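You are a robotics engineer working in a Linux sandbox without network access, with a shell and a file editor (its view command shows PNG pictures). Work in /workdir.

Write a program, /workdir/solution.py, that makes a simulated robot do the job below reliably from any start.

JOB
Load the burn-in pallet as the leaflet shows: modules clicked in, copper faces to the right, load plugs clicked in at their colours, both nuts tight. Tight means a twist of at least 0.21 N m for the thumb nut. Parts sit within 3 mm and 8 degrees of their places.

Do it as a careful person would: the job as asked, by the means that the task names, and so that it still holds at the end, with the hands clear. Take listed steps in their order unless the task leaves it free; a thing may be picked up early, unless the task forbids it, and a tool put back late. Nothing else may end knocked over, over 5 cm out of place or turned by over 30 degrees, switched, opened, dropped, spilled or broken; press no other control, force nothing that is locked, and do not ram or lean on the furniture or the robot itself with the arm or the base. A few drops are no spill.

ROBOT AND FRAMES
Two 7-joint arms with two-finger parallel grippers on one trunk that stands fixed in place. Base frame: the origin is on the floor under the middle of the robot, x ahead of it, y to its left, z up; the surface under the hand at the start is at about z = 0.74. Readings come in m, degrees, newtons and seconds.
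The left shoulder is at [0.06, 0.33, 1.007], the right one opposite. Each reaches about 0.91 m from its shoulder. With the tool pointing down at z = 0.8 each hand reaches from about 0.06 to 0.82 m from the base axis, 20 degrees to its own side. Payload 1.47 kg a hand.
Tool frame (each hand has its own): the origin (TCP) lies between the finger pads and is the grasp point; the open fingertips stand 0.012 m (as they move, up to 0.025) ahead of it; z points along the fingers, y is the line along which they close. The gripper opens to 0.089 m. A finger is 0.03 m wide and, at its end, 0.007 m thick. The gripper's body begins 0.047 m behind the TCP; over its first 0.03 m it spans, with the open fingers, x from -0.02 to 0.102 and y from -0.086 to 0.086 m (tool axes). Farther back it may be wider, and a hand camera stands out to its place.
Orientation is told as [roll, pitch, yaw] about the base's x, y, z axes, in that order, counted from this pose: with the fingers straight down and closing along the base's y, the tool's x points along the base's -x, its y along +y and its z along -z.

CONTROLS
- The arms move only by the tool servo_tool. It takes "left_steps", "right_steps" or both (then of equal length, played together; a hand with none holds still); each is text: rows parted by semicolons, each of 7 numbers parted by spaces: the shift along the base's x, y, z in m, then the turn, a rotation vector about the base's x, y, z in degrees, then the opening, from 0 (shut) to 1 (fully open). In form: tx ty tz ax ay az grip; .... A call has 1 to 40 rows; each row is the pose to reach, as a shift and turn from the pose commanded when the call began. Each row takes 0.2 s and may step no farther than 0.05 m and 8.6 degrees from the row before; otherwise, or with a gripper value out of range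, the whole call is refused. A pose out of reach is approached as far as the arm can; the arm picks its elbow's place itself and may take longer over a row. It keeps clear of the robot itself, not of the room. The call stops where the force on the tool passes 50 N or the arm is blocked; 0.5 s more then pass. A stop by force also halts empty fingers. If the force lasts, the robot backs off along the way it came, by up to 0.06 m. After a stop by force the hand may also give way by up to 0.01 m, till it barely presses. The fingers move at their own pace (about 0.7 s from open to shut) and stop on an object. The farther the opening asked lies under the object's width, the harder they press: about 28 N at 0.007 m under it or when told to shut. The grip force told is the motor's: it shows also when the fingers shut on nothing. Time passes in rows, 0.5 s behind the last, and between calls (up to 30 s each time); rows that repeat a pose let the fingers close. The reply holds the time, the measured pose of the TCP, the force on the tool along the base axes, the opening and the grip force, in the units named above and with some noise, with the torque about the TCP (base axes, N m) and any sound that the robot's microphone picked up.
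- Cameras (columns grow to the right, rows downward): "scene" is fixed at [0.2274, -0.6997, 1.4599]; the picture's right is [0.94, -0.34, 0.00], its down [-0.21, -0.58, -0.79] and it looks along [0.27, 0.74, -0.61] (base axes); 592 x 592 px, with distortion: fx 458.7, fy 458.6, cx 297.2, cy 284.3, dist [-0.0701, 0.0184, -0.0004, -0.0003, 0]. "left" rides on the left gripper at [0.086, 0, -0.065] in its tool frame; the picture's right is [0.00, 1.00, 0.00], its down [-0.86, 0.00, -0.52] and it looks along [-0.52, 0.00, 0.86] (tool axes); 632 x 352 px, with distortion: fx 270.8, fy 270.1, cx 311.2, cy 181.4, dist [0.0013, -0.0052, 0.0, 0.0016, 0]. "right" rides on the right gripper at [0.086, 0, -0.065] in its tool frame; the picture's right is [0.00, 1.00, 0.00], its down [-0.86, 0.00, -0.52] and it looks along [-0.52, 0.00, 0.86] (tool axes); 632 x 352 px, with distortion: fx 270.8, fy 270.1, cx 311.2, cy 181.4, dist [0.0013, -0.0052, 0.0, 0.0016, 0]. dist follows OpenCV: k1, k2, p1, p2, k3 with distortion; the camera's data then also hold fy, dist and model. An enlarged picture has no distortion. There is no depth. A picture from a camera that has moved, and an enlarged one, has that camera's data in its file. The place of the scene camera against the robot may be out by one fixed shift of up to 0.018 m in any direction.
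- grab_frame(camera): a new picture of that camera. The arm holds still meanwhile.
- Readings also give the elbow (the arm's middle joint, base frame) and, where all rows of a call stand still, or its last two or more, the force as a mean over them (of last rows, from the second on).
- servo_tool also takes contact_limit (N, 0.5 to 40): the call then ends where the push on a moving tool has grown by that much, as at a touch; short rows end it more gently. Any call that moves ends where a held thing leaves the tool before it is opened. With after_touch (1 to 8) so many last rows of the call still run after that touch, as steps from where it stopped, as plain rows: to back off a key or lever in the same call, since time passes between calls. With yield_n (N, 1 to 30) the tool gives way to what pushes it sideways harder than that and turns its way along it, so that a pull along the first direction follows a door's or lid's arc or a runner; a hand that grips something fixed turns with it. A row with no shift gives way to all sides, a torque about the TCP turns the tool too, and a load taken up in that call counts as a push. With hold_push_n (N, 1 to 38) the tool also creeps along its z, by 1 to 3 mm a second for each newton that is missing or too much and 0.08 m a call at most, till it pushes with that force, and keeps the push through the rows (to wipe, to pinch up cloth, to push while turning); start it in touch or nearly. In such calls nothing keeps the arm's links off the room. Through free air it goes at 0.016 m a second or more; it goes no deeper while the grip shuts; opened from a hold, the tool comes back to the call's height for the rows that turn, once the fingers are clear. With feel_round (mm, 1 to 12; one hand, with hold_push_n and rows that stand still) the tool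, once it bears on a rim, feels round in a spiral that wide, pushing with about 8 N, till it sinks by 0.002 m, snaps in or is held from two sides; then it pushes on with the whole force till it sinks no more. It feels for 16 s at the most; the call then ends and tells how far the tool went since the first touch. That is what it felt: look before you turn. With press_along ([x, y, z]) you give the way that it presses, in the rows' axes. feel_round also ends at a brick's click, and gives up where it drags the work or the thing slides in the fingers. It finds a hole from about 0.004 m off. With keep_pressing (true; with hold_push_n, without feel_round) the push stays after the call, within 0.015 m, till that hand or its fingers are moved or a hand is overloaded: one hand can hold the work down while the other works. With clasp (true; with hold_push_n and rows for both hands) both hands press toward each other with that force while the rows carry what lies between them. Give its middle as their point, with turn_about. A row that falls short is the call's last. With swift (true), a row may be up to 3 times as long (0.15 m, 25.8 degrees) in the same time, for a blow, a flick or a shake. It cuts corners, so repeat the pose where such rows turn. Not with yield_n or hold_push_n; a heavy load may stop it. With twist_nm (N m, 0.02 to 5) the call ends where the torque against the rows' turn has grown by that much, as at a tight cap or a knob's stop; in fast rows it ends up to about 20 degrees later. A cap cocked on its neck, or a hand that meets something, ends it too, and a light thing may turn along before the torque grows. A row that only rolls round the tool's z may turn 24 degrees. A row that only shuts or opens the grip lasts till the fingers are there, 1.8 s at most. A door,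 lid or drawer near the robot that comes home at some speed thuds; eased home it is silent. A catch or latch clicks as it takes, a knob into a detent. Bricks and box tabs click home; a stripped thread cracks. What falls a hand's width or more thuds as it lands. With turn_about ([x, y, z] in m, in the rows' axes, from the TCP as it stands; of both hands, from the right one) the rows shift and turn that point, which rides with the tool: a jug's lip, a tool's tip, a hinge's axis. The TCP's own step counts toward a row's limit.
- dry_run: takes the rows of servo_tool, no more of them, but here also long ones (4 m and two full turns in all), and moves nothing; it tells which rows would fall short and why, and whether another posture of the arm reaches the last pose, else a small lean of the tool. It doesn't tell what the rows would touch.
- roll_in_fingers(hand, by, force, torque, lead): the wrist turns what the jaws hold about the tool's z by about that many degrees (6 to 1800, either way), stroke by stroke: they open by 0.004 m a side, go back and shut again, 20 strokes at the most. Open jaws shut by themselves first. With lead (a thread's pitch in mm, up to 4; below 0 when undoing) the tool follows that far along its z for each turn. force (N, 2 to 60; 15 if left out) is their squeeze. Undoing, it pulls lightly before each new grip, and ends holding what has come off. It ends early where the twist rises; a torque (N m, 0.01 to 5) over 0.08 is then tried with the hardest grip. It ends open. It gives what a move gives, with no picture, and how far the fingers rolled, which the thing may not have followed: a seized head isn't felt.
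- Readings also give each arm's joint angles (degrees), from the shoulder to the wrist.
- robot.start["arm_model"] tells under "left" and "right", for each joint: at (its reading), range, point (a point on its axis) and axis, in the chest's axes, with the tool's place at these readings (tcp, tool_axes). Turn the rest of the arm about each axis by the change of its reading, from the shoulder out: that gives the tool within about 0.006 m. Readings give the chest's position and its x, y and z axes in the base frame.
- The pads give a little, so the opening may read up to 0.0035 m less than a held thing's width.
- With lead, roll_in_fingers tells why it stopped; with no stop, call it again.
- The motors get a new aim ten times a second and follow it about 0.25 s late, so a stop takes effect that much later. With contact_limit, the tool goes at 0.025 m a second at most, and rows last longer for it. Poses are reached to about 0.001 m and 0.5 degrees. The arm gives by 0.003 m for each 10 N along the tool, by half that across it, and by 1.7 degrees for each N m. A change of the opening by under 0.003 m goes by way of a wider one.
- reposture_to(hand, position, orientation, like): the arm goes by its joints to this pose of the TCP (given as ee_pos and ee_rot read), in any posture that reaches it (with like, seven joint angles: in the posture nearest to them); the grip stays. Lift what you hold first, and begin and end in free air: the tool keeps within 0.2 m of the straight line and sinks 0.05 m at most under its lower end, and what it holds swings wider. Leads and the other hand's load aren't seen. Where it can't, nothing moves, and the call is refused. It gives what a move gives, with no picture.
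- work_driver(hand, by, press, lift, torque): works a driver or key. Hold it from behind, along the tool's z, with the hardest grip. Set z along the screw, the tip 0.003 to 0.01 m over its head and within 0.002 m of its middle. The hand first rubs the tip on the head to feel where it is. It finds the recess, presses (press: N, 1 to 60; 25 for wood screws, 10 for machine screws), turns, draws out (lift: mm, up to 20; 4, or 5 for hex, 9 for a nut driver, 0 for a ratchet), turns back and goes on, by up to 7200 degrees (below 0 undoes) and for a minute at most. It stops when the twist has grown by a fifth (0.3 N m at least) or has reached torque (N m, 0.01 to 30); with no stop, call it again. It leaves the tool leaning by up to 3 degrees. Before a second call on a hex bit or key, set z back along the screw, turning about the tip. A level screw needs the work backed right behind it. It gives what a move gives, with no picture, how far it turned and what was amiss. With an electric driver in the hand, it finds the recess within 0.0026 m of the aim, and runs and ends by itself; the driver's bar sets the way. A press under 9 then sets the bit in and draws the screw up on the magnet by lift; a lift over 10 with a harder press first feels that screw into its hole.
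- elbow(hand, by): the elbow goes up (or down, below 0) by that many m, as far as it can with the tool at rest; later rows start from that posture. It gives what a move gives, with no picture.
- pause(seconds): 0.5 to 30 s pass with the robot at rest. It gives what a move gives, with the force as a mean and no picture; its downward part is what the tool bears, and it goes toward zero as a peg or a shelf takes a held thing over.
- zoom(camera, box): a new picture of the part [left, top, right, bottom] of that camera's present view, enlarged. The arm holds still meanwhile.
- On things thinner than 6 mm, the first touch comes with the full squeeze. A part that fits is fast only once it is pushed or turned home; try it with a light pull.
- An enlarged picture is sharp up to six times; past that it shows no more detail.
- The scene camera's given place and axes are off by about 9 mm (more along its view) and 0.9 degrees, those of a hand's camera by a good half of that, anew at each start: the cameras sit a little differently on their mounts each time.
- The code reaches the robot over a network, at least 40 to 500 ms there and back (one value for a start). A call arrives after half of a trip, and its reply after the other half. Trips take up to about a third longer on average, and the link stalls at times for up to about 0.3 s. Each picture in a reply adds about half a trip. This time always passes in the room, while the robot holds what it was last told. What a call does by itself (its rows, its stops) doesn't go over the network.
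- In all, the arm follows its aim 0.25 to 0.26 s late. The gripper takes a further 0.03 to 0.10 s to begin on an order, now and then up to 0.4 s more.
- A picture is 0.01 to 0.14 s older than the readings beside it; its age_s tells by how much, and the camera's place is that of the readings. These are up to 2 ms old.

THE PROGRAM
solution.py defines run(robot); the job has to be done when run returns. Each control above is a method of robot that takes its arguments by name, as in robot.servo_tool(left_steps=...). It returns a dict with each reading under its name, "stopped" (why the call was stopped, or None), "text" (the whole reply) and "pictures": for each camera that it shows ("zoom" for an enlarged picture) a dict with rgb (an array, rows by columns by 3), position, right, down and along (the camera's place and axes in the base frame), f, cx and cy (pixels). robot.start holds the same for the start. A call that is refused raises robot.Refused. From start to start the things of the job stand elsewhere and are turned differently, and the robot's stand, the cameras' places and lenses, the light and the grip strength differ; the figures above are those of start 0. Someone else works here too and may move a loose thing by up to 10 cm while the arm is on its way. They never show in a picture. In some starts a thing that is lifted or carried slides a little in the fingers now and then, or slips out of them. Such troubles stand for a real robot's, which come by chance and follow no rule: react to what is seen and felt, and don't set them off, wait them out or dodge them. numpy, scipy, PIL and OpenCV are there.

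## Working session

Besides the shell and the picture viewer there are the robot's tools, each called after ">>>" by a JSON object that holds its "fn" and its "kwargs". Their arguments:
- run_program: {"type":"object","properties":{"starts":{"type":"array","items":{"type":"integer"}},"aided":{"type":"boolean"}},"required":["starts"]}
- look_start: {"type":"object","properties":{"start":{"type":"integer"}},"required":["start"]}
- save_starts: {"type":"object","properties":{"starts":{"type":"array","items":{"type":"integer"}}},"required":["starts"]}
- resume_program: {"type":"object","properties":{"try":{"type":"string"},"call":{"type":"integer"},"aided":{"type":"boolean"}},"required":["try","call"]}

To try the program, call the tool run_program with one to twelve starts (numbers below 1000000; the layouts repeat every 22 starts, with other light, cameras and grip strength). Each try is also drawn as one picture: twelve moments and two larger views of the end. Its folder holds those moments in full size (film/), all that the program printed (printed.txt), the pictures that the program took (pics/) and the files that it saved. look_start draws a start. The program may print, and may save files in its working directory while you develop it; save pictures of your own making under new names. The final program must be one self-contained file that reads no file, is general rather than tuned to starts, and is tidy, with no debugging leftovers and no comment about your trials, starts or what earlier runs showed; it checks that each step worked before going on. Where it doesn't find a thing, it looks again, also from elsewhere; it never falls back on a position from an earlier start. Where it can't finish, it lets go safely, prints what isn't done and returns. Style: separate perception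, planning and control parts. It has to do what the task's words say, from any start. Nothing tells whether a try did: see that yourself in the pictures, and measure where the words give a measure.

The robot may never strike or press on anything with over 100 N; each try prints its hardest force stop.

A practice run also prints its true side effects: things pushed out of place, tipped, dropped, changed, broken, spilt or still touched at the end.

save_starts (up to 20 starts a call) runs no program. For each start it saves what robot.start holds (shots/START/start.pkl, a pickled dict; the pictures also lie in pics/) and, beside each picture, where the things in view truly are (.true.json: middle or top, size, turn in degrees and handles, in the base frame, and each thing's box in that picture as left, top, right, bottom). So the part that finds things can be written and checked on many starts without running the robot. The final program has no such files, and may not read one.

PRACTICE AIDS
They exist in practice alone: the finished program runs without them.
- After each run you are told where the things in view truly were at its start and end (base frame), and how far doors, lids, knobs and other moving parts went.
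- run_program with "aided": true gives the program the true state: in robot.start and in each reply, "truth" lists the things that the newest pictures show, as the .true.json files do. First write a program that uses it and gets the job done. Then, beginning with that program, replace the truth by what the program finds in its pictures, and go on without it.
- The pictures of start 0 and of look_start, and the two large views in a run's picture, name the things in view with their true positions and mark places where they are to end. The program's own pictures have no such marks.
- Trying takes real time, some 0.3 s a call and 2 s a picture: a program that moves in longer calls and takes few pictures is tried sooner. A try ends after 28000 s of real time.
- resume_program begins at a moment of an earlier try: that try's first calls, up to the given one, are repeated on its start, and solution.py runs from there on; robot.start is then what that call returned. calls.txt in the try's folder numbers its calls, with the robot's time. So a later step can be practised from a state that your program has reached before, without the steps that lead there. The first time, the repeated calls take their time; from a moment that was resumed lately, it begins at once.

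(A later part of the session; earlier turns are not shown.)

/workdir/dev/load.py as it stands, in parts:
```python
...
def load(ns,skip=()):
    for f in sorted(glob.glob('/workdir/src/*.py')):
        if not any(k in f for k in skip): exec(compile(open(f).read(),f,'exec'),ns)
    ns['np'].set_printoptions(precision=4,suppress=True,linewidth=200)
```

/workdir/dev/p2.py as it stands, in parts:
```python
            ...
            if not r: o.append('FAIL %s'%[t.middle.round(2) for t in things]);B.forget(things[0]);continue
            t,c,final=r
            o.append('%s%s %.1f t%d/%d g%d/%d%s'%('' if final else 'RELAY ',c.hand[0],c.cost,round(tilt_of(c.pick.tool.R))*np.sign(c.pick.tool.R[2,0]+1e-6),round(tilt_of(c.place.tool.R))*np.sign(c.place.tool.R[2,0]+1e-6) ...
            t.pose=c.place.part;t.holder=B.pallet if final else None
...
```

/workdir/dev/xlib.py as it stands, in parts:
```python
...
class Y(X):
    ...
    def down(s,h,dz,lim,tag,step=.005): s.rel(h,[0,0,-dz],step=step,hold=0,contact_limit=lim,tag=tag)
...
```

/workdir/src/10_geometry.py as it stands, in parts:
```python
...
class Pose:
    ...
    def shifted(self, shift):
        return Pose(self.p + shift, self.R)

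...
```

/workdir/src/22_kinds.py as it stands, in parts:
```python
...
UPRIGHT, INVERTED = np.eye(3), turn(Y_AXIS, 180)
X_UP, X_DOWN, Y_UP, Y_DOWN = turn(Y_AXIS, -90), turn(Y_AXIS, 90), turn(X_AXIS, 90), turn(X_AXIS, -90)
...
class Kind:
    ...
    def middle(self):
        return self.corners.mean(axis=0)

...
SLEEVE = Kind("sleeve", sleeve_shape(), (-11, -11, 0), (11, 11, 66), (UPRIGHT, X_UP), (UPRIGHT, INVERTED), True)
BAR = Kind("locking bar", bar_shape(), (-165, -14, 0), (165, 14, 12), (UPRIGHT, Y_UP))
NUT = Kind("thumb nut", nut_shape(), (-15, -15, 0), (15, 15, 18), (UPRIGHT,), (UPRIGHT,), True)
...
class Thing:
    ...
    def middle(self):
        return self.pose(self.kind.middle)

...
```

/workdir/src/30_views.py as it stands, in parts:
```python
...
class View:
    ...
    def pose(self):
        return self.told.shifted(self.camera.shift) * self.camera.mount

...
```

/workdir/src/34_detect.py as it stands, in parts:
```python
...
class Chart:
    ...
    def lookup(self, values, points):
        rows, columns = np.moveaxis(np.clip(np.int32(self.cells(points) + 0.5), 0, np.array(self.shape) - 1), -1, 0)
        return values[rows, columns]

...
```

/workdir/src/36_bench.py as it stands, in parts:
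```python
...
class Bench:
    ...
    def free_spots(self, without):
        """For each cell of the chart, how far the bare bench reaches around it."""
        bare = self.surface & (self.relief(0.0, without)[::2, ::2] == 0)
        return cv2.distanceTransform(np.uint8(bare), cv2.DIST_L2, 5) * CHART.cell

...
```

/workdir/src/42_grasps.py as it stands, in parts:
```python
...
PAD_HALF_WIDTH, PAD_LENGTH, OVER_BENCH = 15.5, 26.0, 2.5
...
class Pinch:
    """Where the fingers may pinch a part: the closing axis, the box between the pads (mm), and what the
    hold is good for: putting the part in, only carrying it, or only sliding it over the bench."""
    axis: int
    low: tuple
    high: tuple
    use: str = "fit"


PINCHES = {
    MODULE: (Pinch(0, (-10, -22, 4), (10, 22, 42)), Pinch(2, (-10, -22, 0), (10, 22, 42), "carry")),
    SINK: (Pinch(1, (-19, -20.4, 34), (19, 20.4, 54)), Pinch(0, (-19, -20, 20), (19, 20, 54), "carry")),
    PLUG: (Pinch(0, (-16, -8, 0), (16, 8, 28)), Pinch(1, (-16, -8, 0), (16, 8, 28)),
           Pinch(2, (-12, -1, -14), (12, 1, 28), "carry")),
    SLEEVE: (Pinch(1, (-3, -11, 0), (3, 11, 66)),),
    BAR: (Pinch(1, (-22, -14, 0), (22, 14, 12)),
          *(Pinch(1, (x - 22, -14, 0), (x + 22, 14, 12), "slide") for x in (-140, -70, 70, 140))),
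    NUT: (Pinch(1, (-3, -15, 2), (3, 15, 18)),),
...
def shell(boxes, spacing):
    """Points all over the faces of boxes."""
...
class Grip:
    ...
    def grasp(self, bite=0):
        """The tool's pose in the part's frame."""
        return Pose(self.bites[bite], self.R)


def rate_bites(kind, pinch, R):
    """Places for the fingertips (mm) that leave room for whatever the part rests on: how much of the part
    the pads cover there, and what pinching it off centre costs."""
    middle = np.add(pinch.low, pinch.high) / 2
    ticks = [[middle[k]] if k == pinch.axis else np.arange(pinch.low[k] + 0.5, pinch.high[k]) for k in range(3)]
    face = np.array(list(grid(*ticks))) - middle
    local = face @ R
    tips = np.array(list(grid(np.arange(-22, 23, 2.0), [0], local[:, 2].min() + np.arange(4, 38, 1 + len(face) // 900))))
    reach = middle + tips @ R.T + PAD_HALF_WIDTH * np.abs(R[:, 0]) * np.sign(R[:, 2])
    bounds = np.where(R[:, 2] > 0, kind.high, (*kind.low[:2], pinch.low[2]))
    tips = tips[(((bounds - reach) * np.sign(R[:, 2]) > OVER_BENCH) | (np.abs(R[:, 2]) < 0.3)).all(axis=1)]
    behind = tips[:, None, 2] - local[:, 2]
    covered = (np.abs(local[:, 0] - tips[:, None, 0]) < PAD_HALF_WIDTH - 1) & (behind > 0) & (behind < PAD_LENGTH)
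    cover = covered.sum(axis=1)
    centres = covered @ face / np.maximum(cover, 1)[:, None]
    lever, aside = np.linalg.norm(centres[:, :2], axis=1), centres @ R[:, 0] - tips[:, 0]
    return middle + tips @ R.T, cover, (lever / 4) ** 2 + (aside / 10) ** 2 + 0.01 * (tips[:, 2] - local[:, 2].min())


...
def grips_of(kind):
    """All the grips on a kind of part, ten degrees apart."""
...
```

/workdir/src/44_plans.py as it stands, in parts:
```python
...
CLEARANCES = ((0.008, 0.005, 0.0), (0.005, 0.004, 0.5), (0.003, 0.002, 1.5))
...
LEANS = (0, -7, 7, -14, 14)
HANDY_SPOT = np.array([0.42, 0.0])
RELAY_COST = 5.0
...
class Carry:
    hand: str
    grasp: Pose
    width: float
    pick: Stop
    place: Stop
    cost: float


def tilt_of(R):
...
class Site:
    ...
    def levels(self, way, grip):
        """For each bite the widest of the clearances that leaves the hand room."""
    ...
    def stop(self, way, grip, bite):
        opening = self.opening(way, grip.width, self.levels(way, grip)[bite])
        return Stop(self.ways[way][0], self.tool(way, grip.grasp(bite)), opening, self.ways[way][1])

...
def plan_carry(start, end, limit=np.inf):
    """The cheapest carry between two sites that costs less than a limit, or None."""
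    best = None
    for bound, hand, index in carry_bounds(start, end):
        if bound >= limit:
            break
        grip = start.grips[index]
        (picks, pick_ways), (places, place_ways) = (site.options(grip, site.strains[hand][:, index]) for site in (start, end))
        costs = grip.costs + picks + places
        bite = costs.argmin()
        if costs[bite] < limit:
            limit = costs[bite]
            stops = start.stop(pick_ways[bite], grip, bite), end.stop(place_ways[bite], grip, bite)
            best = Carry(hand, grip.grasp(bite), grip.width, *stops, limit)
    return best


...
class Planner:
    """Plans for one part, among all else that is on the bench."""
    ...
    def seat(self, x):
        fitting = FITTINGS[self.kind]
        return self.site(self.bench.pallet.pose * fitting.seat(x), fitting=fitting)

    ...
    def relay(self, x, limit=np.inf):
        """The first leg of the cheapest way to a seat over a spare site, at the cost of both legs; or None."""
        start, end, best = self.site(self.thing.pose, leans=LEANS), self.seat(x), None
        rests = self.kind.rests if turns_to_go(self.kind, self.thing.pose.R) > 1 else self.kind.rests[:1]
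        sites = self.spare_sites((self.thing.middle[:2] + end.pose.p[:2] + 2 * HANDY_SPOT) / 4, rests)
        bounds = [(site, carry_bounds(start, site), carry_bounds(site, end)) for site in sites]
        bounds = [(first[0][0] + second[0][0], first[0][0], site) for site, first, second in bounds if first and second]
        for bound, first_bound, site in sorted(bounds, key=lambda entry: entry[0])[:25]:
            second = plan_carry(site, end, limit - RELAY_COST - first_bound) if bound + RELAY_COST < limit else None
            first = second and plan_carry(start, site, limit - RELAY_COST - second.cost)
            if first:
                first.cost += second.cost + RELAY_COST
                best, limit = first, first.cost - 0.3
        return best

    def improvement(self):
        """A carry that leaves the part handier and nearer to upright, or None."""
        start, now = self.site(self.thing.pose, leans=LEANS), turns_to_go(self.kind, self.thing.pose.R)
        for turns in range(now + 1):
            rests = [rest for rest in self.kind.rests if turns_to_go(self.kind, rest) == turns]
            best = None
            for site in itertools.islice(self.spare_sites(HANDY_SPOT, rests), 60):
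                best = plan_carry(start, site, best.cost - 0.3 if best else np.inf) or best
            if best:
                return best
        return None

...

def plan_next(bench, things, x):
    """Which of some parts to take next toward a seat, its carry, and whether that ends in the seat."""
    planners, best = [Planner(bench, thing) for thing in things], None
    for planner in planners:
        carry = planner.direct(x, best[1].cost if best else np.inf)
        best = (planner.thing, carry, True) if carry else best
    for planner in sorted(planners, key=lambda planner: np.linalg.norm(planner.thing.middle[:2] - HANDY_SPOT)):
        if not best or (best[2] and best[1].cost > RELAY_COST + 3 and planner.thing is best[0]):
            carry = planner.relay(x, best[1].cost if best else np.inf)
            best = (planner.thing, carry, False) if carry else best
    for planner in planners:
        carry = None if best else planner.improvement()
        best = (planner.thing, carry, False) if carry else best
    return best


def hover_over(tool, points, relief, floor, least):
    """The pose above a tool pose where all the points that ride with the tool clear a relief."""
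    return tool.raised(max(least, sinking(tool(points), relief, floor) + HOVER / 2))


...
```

```bash
cd /workdir && python3 - <<'EOF'
s=open('src/42_grasps.py').read()
s=s.replace('''           Pinch(2, (-12, -1, -14), (12, 1, 28), "carry")),''','''           *(Pinch(2, (x - 4, -2, -14), (x + 4, 2, 28), "carry", (1,)) for x in PIN_X)),''')
s=s.replace('''    """Where the fingers may pinch a part: the closing axis, the box between the pads (mm), and what the
    hold is good for: putting the part in, only carrying it, or only sliding it over the bench."""''','''    """Where the fingers may pinch a part: the closing axis; the box between the pads (mm); whether the
    hold is good for putting the part in, only for carrying it, or only for sliding it over the bench;
    and the axes that may be upright when it is picked up or put down."""''')
s=s.replace('''    use: str = "fit"


PINCHES''','''    use: str = "fit"
    uprights: tuple = (0, 1, 2)


PINCHES''')
s=s.replace('''    tips = tips[(((bounds - reach) * np.sign(R[:, 2]) > OVER_BENCH) | (np.abs(R[:, 2]) < 0.3)).all(axis=1)]''','''    inside = ((bounds - reach) * np.sign(R[:, 2]) > OVER_BENCH) | (np.abs(R[:, 2]) < 0.3)
    tips = tips[inside[:, pinch.uprights].all(axis=1)]''')
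s=s.replace('''BAR: (Pinch(1, (-22, -14, 0), (22, 14, 12)),
          *(Pinch(1, (x - 22, -14, 0), (x + 22, 14, 12), "slide") for x in (-140, -70, 70, 140))),''','''BAR: tuple(Pinch(1, (x - 22, -14, 0), (x + 22, 14, 12), "slide" if x else "fit") for x in range(-140, 141, 70)),''')
open('src/42_grasps.py','w').write(s)

s=open('src/22_kinds.py').read()
s=s.replace('(165, 14, 12), (UPRIGHT, Y_UP))','(165, 14, 12))')
open('src/22_kinds.py','w').write(s)

s=open('src/44_plans.py').read()
s=s.replace('''    place: Stop
    cost: float
''','''    place: Stop
    cost: float
    way: str = "lift"
''')
s=s.replace('''    def improvement(self):''','''    def slide(self, x, limit=np.inf):
        """The cheapest way to pull the part over the bench to where it can be lifted into a seat; or None."""
        start, end, best = self.site(self.thing.pose, leans=LEANS), self.seat(x), None
        room = self.bench.free_spots(without=[self.thing])
        outline = self.thing.pose(shell([np.array([self.kind.low, self.kind.high]) * MM], 0.01))
        least_room = min(CHART.lookup(room, outline).min(), 0.012)
        pulls = [(strains[way, index] + start.grips[index].costs[0], hand, way, start.grips[index])
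                 for hand, strains in start.strains.items() for way, index in np.argwhere(strains < np.inf)]
        pulls = [pull for pull in sorted(pulls, key=lambda pull: pull[0]) if start.levels(*pull[2:])[0] < len(CLEARANCES)]
        for shift in map(np.array, grid(np.arange(-0.09, 0, 0.015), np.arange(-0.12, 0.121, 0.04), [0])):
            if not pulls or CHART.lookup(room, outline + np.linspace(0, 1, 12)[:, None, None] * shift).min() < least_room:
                continue
            own = RELAY_COST - 2 + 5 * np.linalg.norm(shift)
            site = self.site(self.thing.pose.shifted(shift), leans=LEANS)
            for cost, hand, way, grip in pulls[:4]:
                if site.levels(way, grip)[0] < len(CLEARANCES):
                    second = plan_carry(self.site(site.pose), end, limit - cost - own)
                    if second:
                        limit = cost + own + second.cost
                        stops = start.stop(way, grip, 0), site.stop(way, grip, 0)
                        best = Carry(hand, grip.grasp(), grip.width, *stops, limit, "slide")
                    break
        return best

    def improvement(self):''')
a=s.index("def plan_next");b=s.index("def hover_over")
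s=s[:a]+'''def plan_next(bench, things, x):
    """Which of some parts to take next toward a seat, and its carry; or None."""
    planners = [Planner(bench, thing) for thing in sorted(things, key=lambda thing: np.linalg.norm(thing.middle[:2] - HANDY_SPOT))]
    chosen, best = None, None
    for method in (Planner.direct, Planner.slide, Planner.relay, Planner.improvement):
        for planner in planners if not best or method is Planner.direct else [chosen]:
            carry = method(planner, x, best.cost if best else np.inf)
            if carry:
                chosen, best = planner, carry
    return best and (chosen.thing, best)


'''+s[b:]
s=s.replace('''    def improvement(self):
        """A carry that leaves the part handier and nearer to upright, or None."""
''','''    def improvement(self, x, limit):
        """As a last resort, a carry that leaves the part handier and nearer to upright; or None."""
        if limit < np.inf:
            return None
''')
s=s.replace('''        """The cheapest way to pull the part over the bench to where it can be lifted into a seat; or None."""
''','''        """The cheapest way to pull the part over the bench to where it can be lifted into a seat; or None."""
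        if limit < RELAY_COST or all(grip.use != "slide" for grip in grips_of(self.kind)):
            return None
''')
s=s.replace('''at the cost of both legs; or None."""
''','''at the cost of both legs; or None."""
        if limit < RELAY_COST + 2 * grips_least_cost(self.kind):
            return None
''')
s=s.replace("RELAY_COST + 2 * grips_least_cost(self.kind)","RELAY_COST + 4")
s=s.replace('''best = Carry(hand, grip.grasp(bite), grip.width, *stops, limit)''','''best = Carry(hand, grip.grasp(bite), grip.width, *stops, limit, "fit" if end.fitting else "carry")''')
s=s.replace('''    way: str = "lift"''','''    use: str''')
open('src/44_plans.py','w').write(s)
EOF
cd dev; python3 - <<'EOF'
s=open('p2.py').read()
s=s.replace("t,c,final=r","t,c=r;final=c.use=='fit'").replace("'RELAY '","c.use.upper()+' w%d '%round(c.width*1000)")
open('p2.py','w').write(s)
EOF
(python3 -u p2.py "range(0,10)" > /tmp/a.txt 2>&1 &) ; timeout 570 python3 -u p2.py "range(10,20)" > /tmp/b.txt 2>&1; cat /tmp/a.txt /tmp/b.txt | sed 's/ g8\/8//g; s/ t0\/0//g'
```

```text
layout 0 [0.604  0.122  0.7398] -91
    module l 2.4 t30/30 7s | l 0.3 | l 0.3 | l 0.6 | l 2.6 t-30/-30
    sink l 0.4 2s | l 0.4 | l 0.4 | r 1.6 t10/10 | r 1.6 t10/10
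Traceback (most recent call last):
  File "/workdir/dev/p2.py", line 16, in <module>
    x,things=next_seats(B,kind,done);t0=time.time();r=plan_next(B,things,x)
                                                      ~~~~~~~~~^^^^^^^^^^^^
  File "/workdir/src/44_plans.py", line 250, in plan_next
    carry = method(planner, x, best.cost if best else np.inf)
  File "/workdir/src/44_plans.py", line 182, in relay
    rests = self.kind.rests if turns_to_go(self.kind, self.thing.pose.R) > 1 else self.kind.rests[:1]
                               ~~~~~~~~~~~^^^^^^^^^^^^^^^^^^^^^^^^^^^^^^
  File "/workdir/src/44_plans.py", line 141, in turns_to_go
    level_pinch = kind.is_round or any(axis != 2 and abs(R[2, axis]) < 0.5 for axis, *_ in PINCHES[kind])
                                   ~~~^^^^^^^^^^^^^^^^^^^^^^^^^^^^^^^^^^^^^^^^^^^^^^^^^^^^^^^^^^^^^^^^^^^
  File "/workdir/src/44_plans.py", line 141, in <genexpr>
    level_pinch = kind.is_round or any(axis != 2 and abs(R[2, axis]) < 0.5 for axis, *_ in PINCHES[kind])
                                                                               ^^^^^^^^
TypeError: cannot unpack non-iterable Pinch object
layout 10 [ 0.534  -0.0271  0.7393] -84
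    module r 2.4 t30/30 7s | l 0.3 | l 0.3 | l 0.5 | l 2.7 t30/30
    sink r 0.4 4s | r 0.4 | r 0.4 | r 0.8 t10/10 | r 1.3 t10/10
Traceback (most recent call last):
  File "/workdir/dev/p2.py", line 16, in <module>
    x,things=next_seats(B,kind,done);t0=time.time();r=plan_next(B,things,x)
                                                      ~~~~~~~~~^^^^^^^^^^^^
  File "/workdir/src/44_plans.py", line 250, in plan_next
    carry = method(planner, x, best.cost if best else np.inf)
  File "/workdir/src/44_plans.py", line 182, in relay
    rests = self.kind.rests if turns_to_go(self.kind, self.thing.pose.R) > 1 else self.kind.rests[:1]
                               ~~~~~~~~~~~^^^^^^^^^^^^^^^^^^^^^^^^^^^^^^
  File "/workdir/src/44_plans.py", line 141, in turns_to_go
    level_pinch = kind.is_round or any(axis != 2 and abs(R[2, axis]) < 0.5 for axis, *_ in PINCHES[kind])
                                   ~~~^^^^^^^^^^^^^^^^^^^^^^^^^^^^^^^^^^^^^^^^^^^^^^^^^^^^^^^^^^^^^^^^^^^
  File "/workdir/src/44_plans.py", line 141, in <genexpr>
    level_pinch = kind.is_round or any(axis != 2 and abs(R[2, axis]) < 0.5 for axis, *_ in PINCHES[kind])
                                                                               ^^^^^^^^
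TypeError: cannot unpack non-iterable Pinch object
```

```bash
cd /workdir && sed -i 's/any(axis != 2 and abs(R\[2, axis\]) < 0.5 for axis, \*_ in PINCHES\[kind\])/any(pinch.axis != 2 and abs(R[2, pinch.axis]) < 0.5 for pinch in PINCHES[kind])/' src/44_plans.py; cd dev
(python3 -u p2.py "range(0,10)" > /tmp/a.txt 2>&1 &) ; timeout 570 python3 -u p2.py "range(10,20)" > /tmp/b.txt 2>&1; cat /tmp/a.txt /tmp/b.txt | sed 's/ g8\/8//g; s/ t0\/0//g'
```

```text
layout 0 [0.604  0.122  0.7398] -91
    module l 2.4 t30/30 6s | l 0.3 | l 0.3 | l 0.6 | l 2.6 t-30/-30
    sink l 0.4 3s | l 0.4 | l 0.4 | r 1.6 t10/10 | r 1.6 t10/10
    plug r 0.3 | CARRY w32 r 13.4 t10/10 4s | l 6.1 t-40/50 g8/3 | CARRY w32 r 17.3 t50/50 4s | l 6.1 t-40/50 g8/3 | r 8.3 t-30/60 g3/3 | r 6.3 t-40/50 g8/3
    sleeve l 0.6 t10/10 6s | l 0.7 t10/10
    bar CARRY w28 l 11.7 t12/10 g5/8 L7 10s | l 0.8
    nut l 0.4 | r 0.3
    time 42
layout 1 [ 0.4648 -0.0212  0.7397] 157
    module l 2.4 t-30/-30 3s | l 0.3 | l 0.5 | r 2.4 t30/30 | l 0.5
    sink l 0.4 | r 0.4 | r 0.4 | r 1.2 t10/10 | r 2.3 t20/20
    plug r 0.3 | r 1.8 g8/3 | CARRY w32 r 12.3 t10/10 4s | l 6.4 t30/-60 g8/3 | r 0.3 | r 0.3
    sleeve l 0.5 3s | l 0.6 t10/10 2s
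    bar SLIDE w28 l 7.1 t10/10 3s | l 0.8
    nut r 0.4 | CARRY w30 l 6.8 t20/20 3s | r 0.4
    time 29
layout 2 [ 0.5881 -0.0238  0.7396] -89
    module l 2.4 t30/30 2s | r 0.3 | l 0.3 | r 0.4 | l 3.6 t-20/-20 g8/5
    sink l 0.4 | r 0.5 | r 1.1 t-10/-10 | r 1.6 t10/10 g5/8 | CARRY w38 r 9.1 t40/40 2s | r 0.4
    plug l 4.7 t50/-40 | r 0.3 | r 0.3 | CARRY w32 r 12.3 t10/10 4s | r 6.2 t-40/50 g8/3 | CARRY w42 r 14.0 t-30/-30 4s | l 6.1 t-40/50 g8/3
    sleeve r 0.4 3s | l 0.4 3s
    bar SLIDE w28 r 9.2 t10/10 g8/3 4s | l 2.4
    nut r 0.4 | l 0.6
    time 31
layout 3 [0.5996 0.1249 0.7395] -93
    module l 2.4 t30/30 3s | l 0.3 | l 0.6 | l 0.8 | l 2.6 t-30/-30
    sink l 0.4 | l 0.4 | l 0.4 | r 0.9 t10/10 | r 2.5 t10/10 g3/8
    plug r 0.3 | r 6.9 t-40/50 g5/3 | r 6.2 t40/-50 g8/3 | l 6.2 t-40/50 g8/3 | r 6.3 t40/-50 g8/3
    sleeve l 0.6 t10/10 3s | l 0.7 t-10/-10 5s
    bar l 3.9 t10/10
    nut l 0.5 | r 0.4
    time 19
layout 4 [0.585  0.1059 0.7395] -91
    module l 2.4 t30/30 2s | l 0.3 | l 0.3 | l 0.3 | l 2.6 t-30/-30
    sink l 0.4 | r 2.7 t20/20 | r 1.2 t10/10 | r 0.7 | r 3.0 t20/20
    plug CARRY w42 r 12.3 t20/20 3s | r 5.0 t50/-40 | r 9.0 t-30/60 g5/3 | r 5.1 t50/-40 | r 0.9 t10/10
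    sleeve l 0.6 t10/10 5s | l 0.4 3s
    bar SLIDE w28 l 7.8 t10/10 g5/8 2s | l 1.4
    nut CARRY w30 l 7.7 t30/30 3s | l 0.7
    time 26
layout 5 [ 0.5958 -0.0146  0.7394] -91
    module l 2.4 t30/30 | r 0.3 | l 0.3 | l 0.3 | l 4.3 t-20/-20 g8/5
    sink l 0.4 | l 0.5 | r 0.4 | r 0.4 | r 0.8 t10/10
    plug l 4.7 t50/-40 | CARRY w32 r 12.3 t10/10 4s | l 6.4 t40/-50 g8/3 | r 6.2 t40/-50 g8/3 | CARRY w42 r 12.3 5s | l 6.2 t-40/50 g8/3 | r 6.3 t-40/50 g8/3
    sleeve r 0.6 t10/10 3s | l 0.8 t10/10 2s
    bar CARRY w28 l 11.1 t30/30 g5/8 7s | r 0.8
    nut l 0.7 | r 0.4
    time 29
layout 6 [ 0.5828 -0.0197  0.7395] -90
    module r 2.4 t30/30 2s | r 0.5 | l 0.3 | l 0.3 | l 2.5 t30/30
    sink l 0.4 | l 0.4 | l 0.4 | r 0.7 | r 1.6 t10/10
    plug r 0.3 | r 6.3 t-40/50 g8/3 | r 6.7 t-30/60 g8/3 | r 6.3 t-40/50 g8/3 | r 0.3
    sleeve r 2.7 t20/20 9s | l 0.4 3s
    bar r 7.1 t20/20 g8/5
    nut CARRY w30 r 5.7 4s | r 0.4 | CARRY w30 l 9.7 t30/30 2s | l 0.4
    time 29
layout 7 [0.515  0.0162 0.7396] 6
    module l 2.4 t-30/-30 2s | l 0.3 | r 2.4 t30/30 | l 0.3 | l 0.4
    sink r 0.4 | r 0.4 | r 0.4 | r 0.4 | FAIL [array([ 0.91, -0.28,  0.77])]
    plug r 5.2 t-40/50 g8/5 | r 0.3 | r 6.3 t40/-50 g8/3 | r 0.3 | r 6.6 t30/-60 g8/3
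    sleeve l 0.5 5s | l 0.7 t10/10
    bar CARRY w28 r 10.2 t12/10 g10/8 L7 4s | r 0.8
    nut r 0.4 | l 0.5
    time 31
layout 8 [ 0.6008 -0.0302  0.7398] -92
    module l 2.4 t30/30 2s | r 0.4 | l 0.4 | l 0.3 | l 7.2 t-10/-10 g5/3
    sink l 0.4 | r 0.6 | r 0.4 | r 0.4 | r 0.5
    plug r 5.1 t-40/50 g8/5 | CARRY w32 r 11.7 4s | l 6.2 t-40/50 g8/3 | CARRY w32 r 12.0 4s | r 6.2 t-40/50 g8/3 | CARRY w32 r 13.7 t20/20 4s | l 6.1 t-40/50 g8/3 | r 7.1 t40/-50 g8/3
    sleeve CARRY w22 l 5.8 21s | r 0.4 3s | l 0.7 t10/10
    bar r 7.3 t20/20 g5/5
    nut CARRY w30 r 5.7 4s | r 0.4 | CARRY w30 l 6.8 t20/20 3s | l 0.4
    time 56
layout 9 [0.5772 0.0814 0.7393] -90
    module l 2.4 t30/30 3s | l 0.3 | l 0.3 | l 0.3 | r 2.5 t30/30
    sink l 0.4 | l 1.3 t10/10 | r 0.8 t10/10 | r 0.4 | r 6.1 t30/30
    plug r 5.4 t-30/60 | r 1.9 g8/3 | CARRY w42 r 13.0 t20/20 4s | r 6.3 t-40/50 g8/3 | CARRY w32 r 11.7 3s | l 6.1 t-40/50 g8/3 | r 0.5 t10/10
    sleeve l 0.6 t10/10 4s | l 0.6 t10/10
    bar l 3.6 t10/10
    nut CARRY w30 r 5.7 3s | r 0.4 | CARRY w30 l 5.9 t10/10 3s | l 0.4
    time 31
layout 10 [ 0.534  -0.0271  0.7393] -84
    module r 2.4 t30/30 5s | l 0.3 | l 0.3 | l 0.5 | l 2.7 t30/30
    sink r 0.4 | r 0.4 | r 0.4 | r 0.8 t10/10 | r 1.3 t10/10
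    plug r 0.3 | r 1.8 g8/3 | CARRY w42 r 16.1 t40/40 3s | r 6.4 t40/-50 g8/3 | CARRY w32 r 11.7 4s | l 6.2 t60/-30 g8/3 | r 0.3
    sleeve l 2.2 t10/10 6s | l 2.5 t20/20 2s
    bar SLIDE w28 r 7.6 t10/10 g5/8 5s | l 2.1
    nut l 0.4 | r 0.4
    time 36
layout 11 [0.5323 0.132  0.7394] -66
    module l 2.4 t30/30 3s | l 0.4 | l 0.3 | l 0.5 | l 3.0 t-30/-30 g8/5
    sink l 0.4 | l 0.8 t10/10 | l 0.6 | r 1.6 t10/10 | r 3.6 t20/20
    plug CARRY w32 r 12.3 g3/8 13s | r 5.0 t50/-40 | CARRY w32 r 11.4 4s | r 6.0 t-40/50 g8/3 | r 6.3 t40/-50 g8/3 | CARRY w42 r 13.3 t10/10 g5/8 8s | r 6.3 t-40/50 g8/3 | CARRY w32 r 12.5 t10/10 5s | r 6.2 t-40/50 g8/3
    sleeve l 0.4 4s | l 3.6 t20/20
    bar l 3.1
    nut l 1.0 | r 0.4
    time 48
layout 12 [0.5834 0.0807 0.7396] -90
    module r 2.4 t30/30 3s | l 0.3 | l 0.4 | l 1.8 g3/8 | l 2.3 t30/30
    sink l 0.4 | l 0.4 | r 0.8 t10/10 | r 0.4 | r 0.4
    plug CARRY w42 r 11.5 t10/10 3s | r 5.0 t50/-40 | CARRY w32 r 13.3 g3/8 14s | r 6.2 t-40/50 g8/3 | CARRY w32 r 11.6 4s | l 6.1 t-40/50 g8/3 | r 0.3 | r 0.5 t10/10
    sleeve l 0.7 t10/10 5s | l 0.4 3s
    bar l 3.8 t10/10
    nut CARRY w30 r 5.7 4s | r 0.4 | CARRY w30 l 6.0 t10/10 3s | l 0.4
    time 47
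layout 13 [0.4885 0.0674 0.7393] -8
    module l 2.4 t-30/-30 3s | l 0.4 | l 0.5 | l 0.5 | l 2.5 t30/30
    sink r 0.4 | r 0.4 | l 0.4 | r 2.2 t10/10
    plug r 0.3 | r 6.3 t50/-40 g8/3 | CARRY w42 r 12.2 4s | l 6.0 t40/-50 g8/3 | r 6.3 t40/-50 g8/3 | r 0.3
    sleeve l 0.5 4s | l 2.7 t20/20
    bar CARRY w28 l 9.5 t7/0 g7/8 L-7 3s | l 0.8
    nut r 0.4 | CARRY w30 l 5.9 t10/10 3s | l 0.3
    time 26
layout 14 [ 0.5424 -0.0379  0.7394] -91
    module l 2.4 t30/30 3s | l 0.3 | l 0.3 | l 0.3 | l 2.5 t-30/-30
    sink r 0.4 | r 0.4 | r 0.4 | r 0.9 | r 2.1 t10/10
    plug r 0.3 | r 1.8 g8/3 | CARRY w32 r 12.9 t10/10 4s | l 6.4 t40/-50 g8/3 | r 10.0 t-30/60 g5/3 3s | r 0.3
    sleeve l 2.3 t10/10 4s | l 0.7 t10/10 2s
    bar SLIDE w28 r 8.1 t10/10 g8/5 3s | l 2.0
    nut l 0.5 | r 0.4
    time 27
layout 15 [0.4774 0.0714 0.7396] -94
    module l 2.4 t30/30 3s | l 0.3 | l 0.3 | l 0.4 | l 2.4 t-30/-30
    sink l 0.4 | r 0.4 | l 0.4 | r 0.4 | CARRY w38 r 8.4 t30/30 2s | l 0.4
    plug r 7.0 t-30/60 g5/8 | CARRY w32 r 11.9 4s | l 6.4 t60/-30 g8/3 | CARRY w32 r 11.9 3s | l 6.4 t60/-30 g8/3 | r 6.1 t40/-50 g8/3 | r 0.3
    sleeve l 0.4 6s | l 0.4 3s
    bar SLIDE w28 l 6.1 t10/10 2s | l 0.8
    nut l 0.4 | r 0.4
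    time 31
layout 16 [0.502  0.1009 0.7397] 148
    module l 2.4 t-30/-30 3s | l 2.4 t-30/-30 | l 0.3 | l 0.3 | l 1.8 t-10/-10
    sink r 0.4 | r 0.4 | l 0.4 | r 0.5 | r 1.0 t10/10
    plug r 0.3 | r 0.4 | CARRY w32 r 13.9 t20/20 4s | l 6.2 t40/-50 g8/3 | r 7.0 t60/-30 g8/3 | CARRY w32 r 11.9 4s | l 6.4 t-40/50 g8/3
    sleeve l 0.5 8s | l 0.7 t-10/-10
    bar l 6.4 t20/20 g8/5
    nut r 0.4 | CARRY w30 l 7.8 t30/30 3s | l 0.3
    time 34
layout 17 [0.5906 0.1002 0.7392] -89
    module l 2.4 t30/30 3s | l 0.3 | l 0.6 t-10/-10 | l 0.6 | l 2.6 t-30/-30
    sink l 0.4 | l 0.4 | l 0.9 | r 0.8 t10/10 | r 0.6
    plug r 5.5 t40/-50 | CARRY w32 r 12.6 t10/10 3s | l 6.2 t-40/50 g8/3 | CARRY w42 r 12.2 5s | l 6.1 t-40/50 g8/3 | r 6.2 t40/-50 g8/3 | CARRY w32 r 11.7 4s | r 6.2 t50/-40 g8/3
    sleeve r 0.4 4s | l 2.9 t20/20
    bar l 3.0 t10/10
    nut l 0.8 | r 0.4
    time 29
layout 18 [0.5656 0.1413 0.7395] -93
    module l 2.7 t30/30 3s | l 0.3 | l 0.5 | l 0.4
    sink l 0.3 2s | l 0.4 | l 0.8 t10/10 | r 0.8 t10/10 | r 0.4
    plug CARRY w42 r 12.4 t30/30 3s | l 4.9 t50/-40 | r 9.2 t-40/50 g5/3 2s | r 8.4 t40/-50 g8/3 | r 0.5 t10/10 | CARRY w32 r 12.1 4s | r 6.2 t-40/50 g8/3
    sleeve r 0.6 t10/10 5s | l 0.7 t10/10
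    bar l 1.4
    nut r 0.4 | l 2.2
    time 27
layout 19 [ 0.5182 -0.0117  0.7397] -91
    module l 2.4 t-30/-30 2s | l 0.3 | l 0.3 | l 0.5 | l 2.6 t-30/-30
    sink r 0.4 | r 0.5 | r 0.8 t10/10 | r 3.1 g3/8 | r 3.6 t20/20
    plug r 5.2 t50/-40 | r 6.3 t50/-40 g8/3 | r 8.1 t30/-60 g8/3 | r 0.5 t10/10 | CARRY w32 r 11.9 4s | r 6.4 t-40/50 g8/3
    sleeve l 0.8 t10/10 5s | l 0.4 3s
    bar SLIDE w28 l 9.9 t20/20 3s | l 1.1
    nut r 0.4 | CARRY w30 l 7.7 t30/30 2s | l 0.4
    time 25
```

```bash
cd /workdir/runs && ls 010_start22/pics | head; ls 013_start18/pics | head -8; cat 013_start18/pics/$(ls 013_start18/pics | grep json | sed -n 5p) | cut -c1-600; head -c 1500 010_start22/calls.txt; du -sh 013_start18; df -h /workdir | tail -1; python3 - <<'EOF'
import pickle
S=pickle.load(open('/workdir/runs/010_start22/shots.pkl','rb'))
for s in S[:6]: print({k:v for k,v in s['reading'].items() if k in('stopped','heard','stops so far')})
EOF
```

```text
000_left.json
000_left.png
000_right.json
000_right.png
000_scene.json
000_scene.png
007_zoom.json
007_zoom.png
010_zoom.json
010_zoom.png
000_left.json
000_left.png
000_right.json
000_right.png
000_scene.json
000_scene.png
006_zoom.json
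006_zoom.png
{"position": [0.5908, 0.469, 1.0789], "right": [0.0008, -1.0, 0.001], "down": [-1.0, -0.0008, 0.005], "along": [-0.005, -0.001, -1.0], "f": 264.4, "cx": 313.0, "cy": 181.0, "age_s": 0.105}
1 3.1 s reposture_to
2 7.0 s reposture_to
3 8.4 s servo_tool
4 9.7 s servo_tool
5 11.2 s servo_tool
6 11.3 s zoom
7 12.7 s servo_tool
8 12.9 s zoom
9 14.4 s servo_tool
10 18.6 s reposture_to
11 20.0 s servo_tool
12 20.2 s zoom
13 22.1 s servo_tool
14 22.3 s zoom
15 39.7 s servo_tool
16 39.9 s zoom
17 41.7 s servo_tool
18 43.2 s servo_tool
19 43.4 s zoom
20 47.0 s reposture_to
21 48.7 s servo_tool
22 50.3 s servo_tool
23 51.6 s servo_tool
24 53.4 s servo_tool
25 56.1 s servo_tool
26 57.8 s servo_tool
27 59.1 s servo_tool
28 70.0 s servo_tool
29 71.6 s servo_tool
30 73.0 s servo_tool
31 74.5 s servo_tool
32 74.7 s zoom
33 76.4 s servo_tool
34 78.0 s servo_tool
35 79.5 s servo_tool
36 81.3 s servo_tool
37 84.4 s servo_tool
38 86.0 s servo_tool
39 87.3 s servo_tool
40 99.9 s servo_tool
41 101.5 s servo_tool
42 102.8 s servo_tool
43 104.4 s servo_tool
44 104.6 s zoom
45 107.4 s servo_tool
46 109.1 s servo_tool
47 110.5 s servo_tool
48 112.0 s servo_tool
49 112.2 s zoom
50 113.9 s servo_tool
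51 114.8 s servo_tool
52 114.9 s zoom
53 116.2 s servo_tool
54 116.4 s zoom
55 124.1 s servo_tool
56 125.2 s servo_tool
57 126.5 s servo_tool
58 128.0 s servo_tool
59 128.2 s zoom
60 131.0 s servo_tool
61 134.0 s servo_tool
62 135.6 s servo_tool
63 137.7 s servo_tool
64 139.1 s servo_tool
65 139.3 s zoom
66 141.6 s servo_tool
67 143.3 s servo_tool
68 143.4 s zoom
69 144.7 s servo_tool
70 149.3 s servo_tool
71 149.4 s zoom
72 177.9 s roll_in_fingers
73 178.1 s zoom
74 239.7 s roll_in_fingers
75 24M	013_start18
/dev/vda        252G  2.5G   79G   3% /
{'stopped': None}
{'stopped': None}
{'stopped': None}
{'stopped': "stopped in row 5 (right hand): the force on the tool changed by as much as was asked; the commanded pose now lies on the row's line, as far along as the tool got", 'heard': 'snap'}
{'stopped': None}
{'stopped': None}
```

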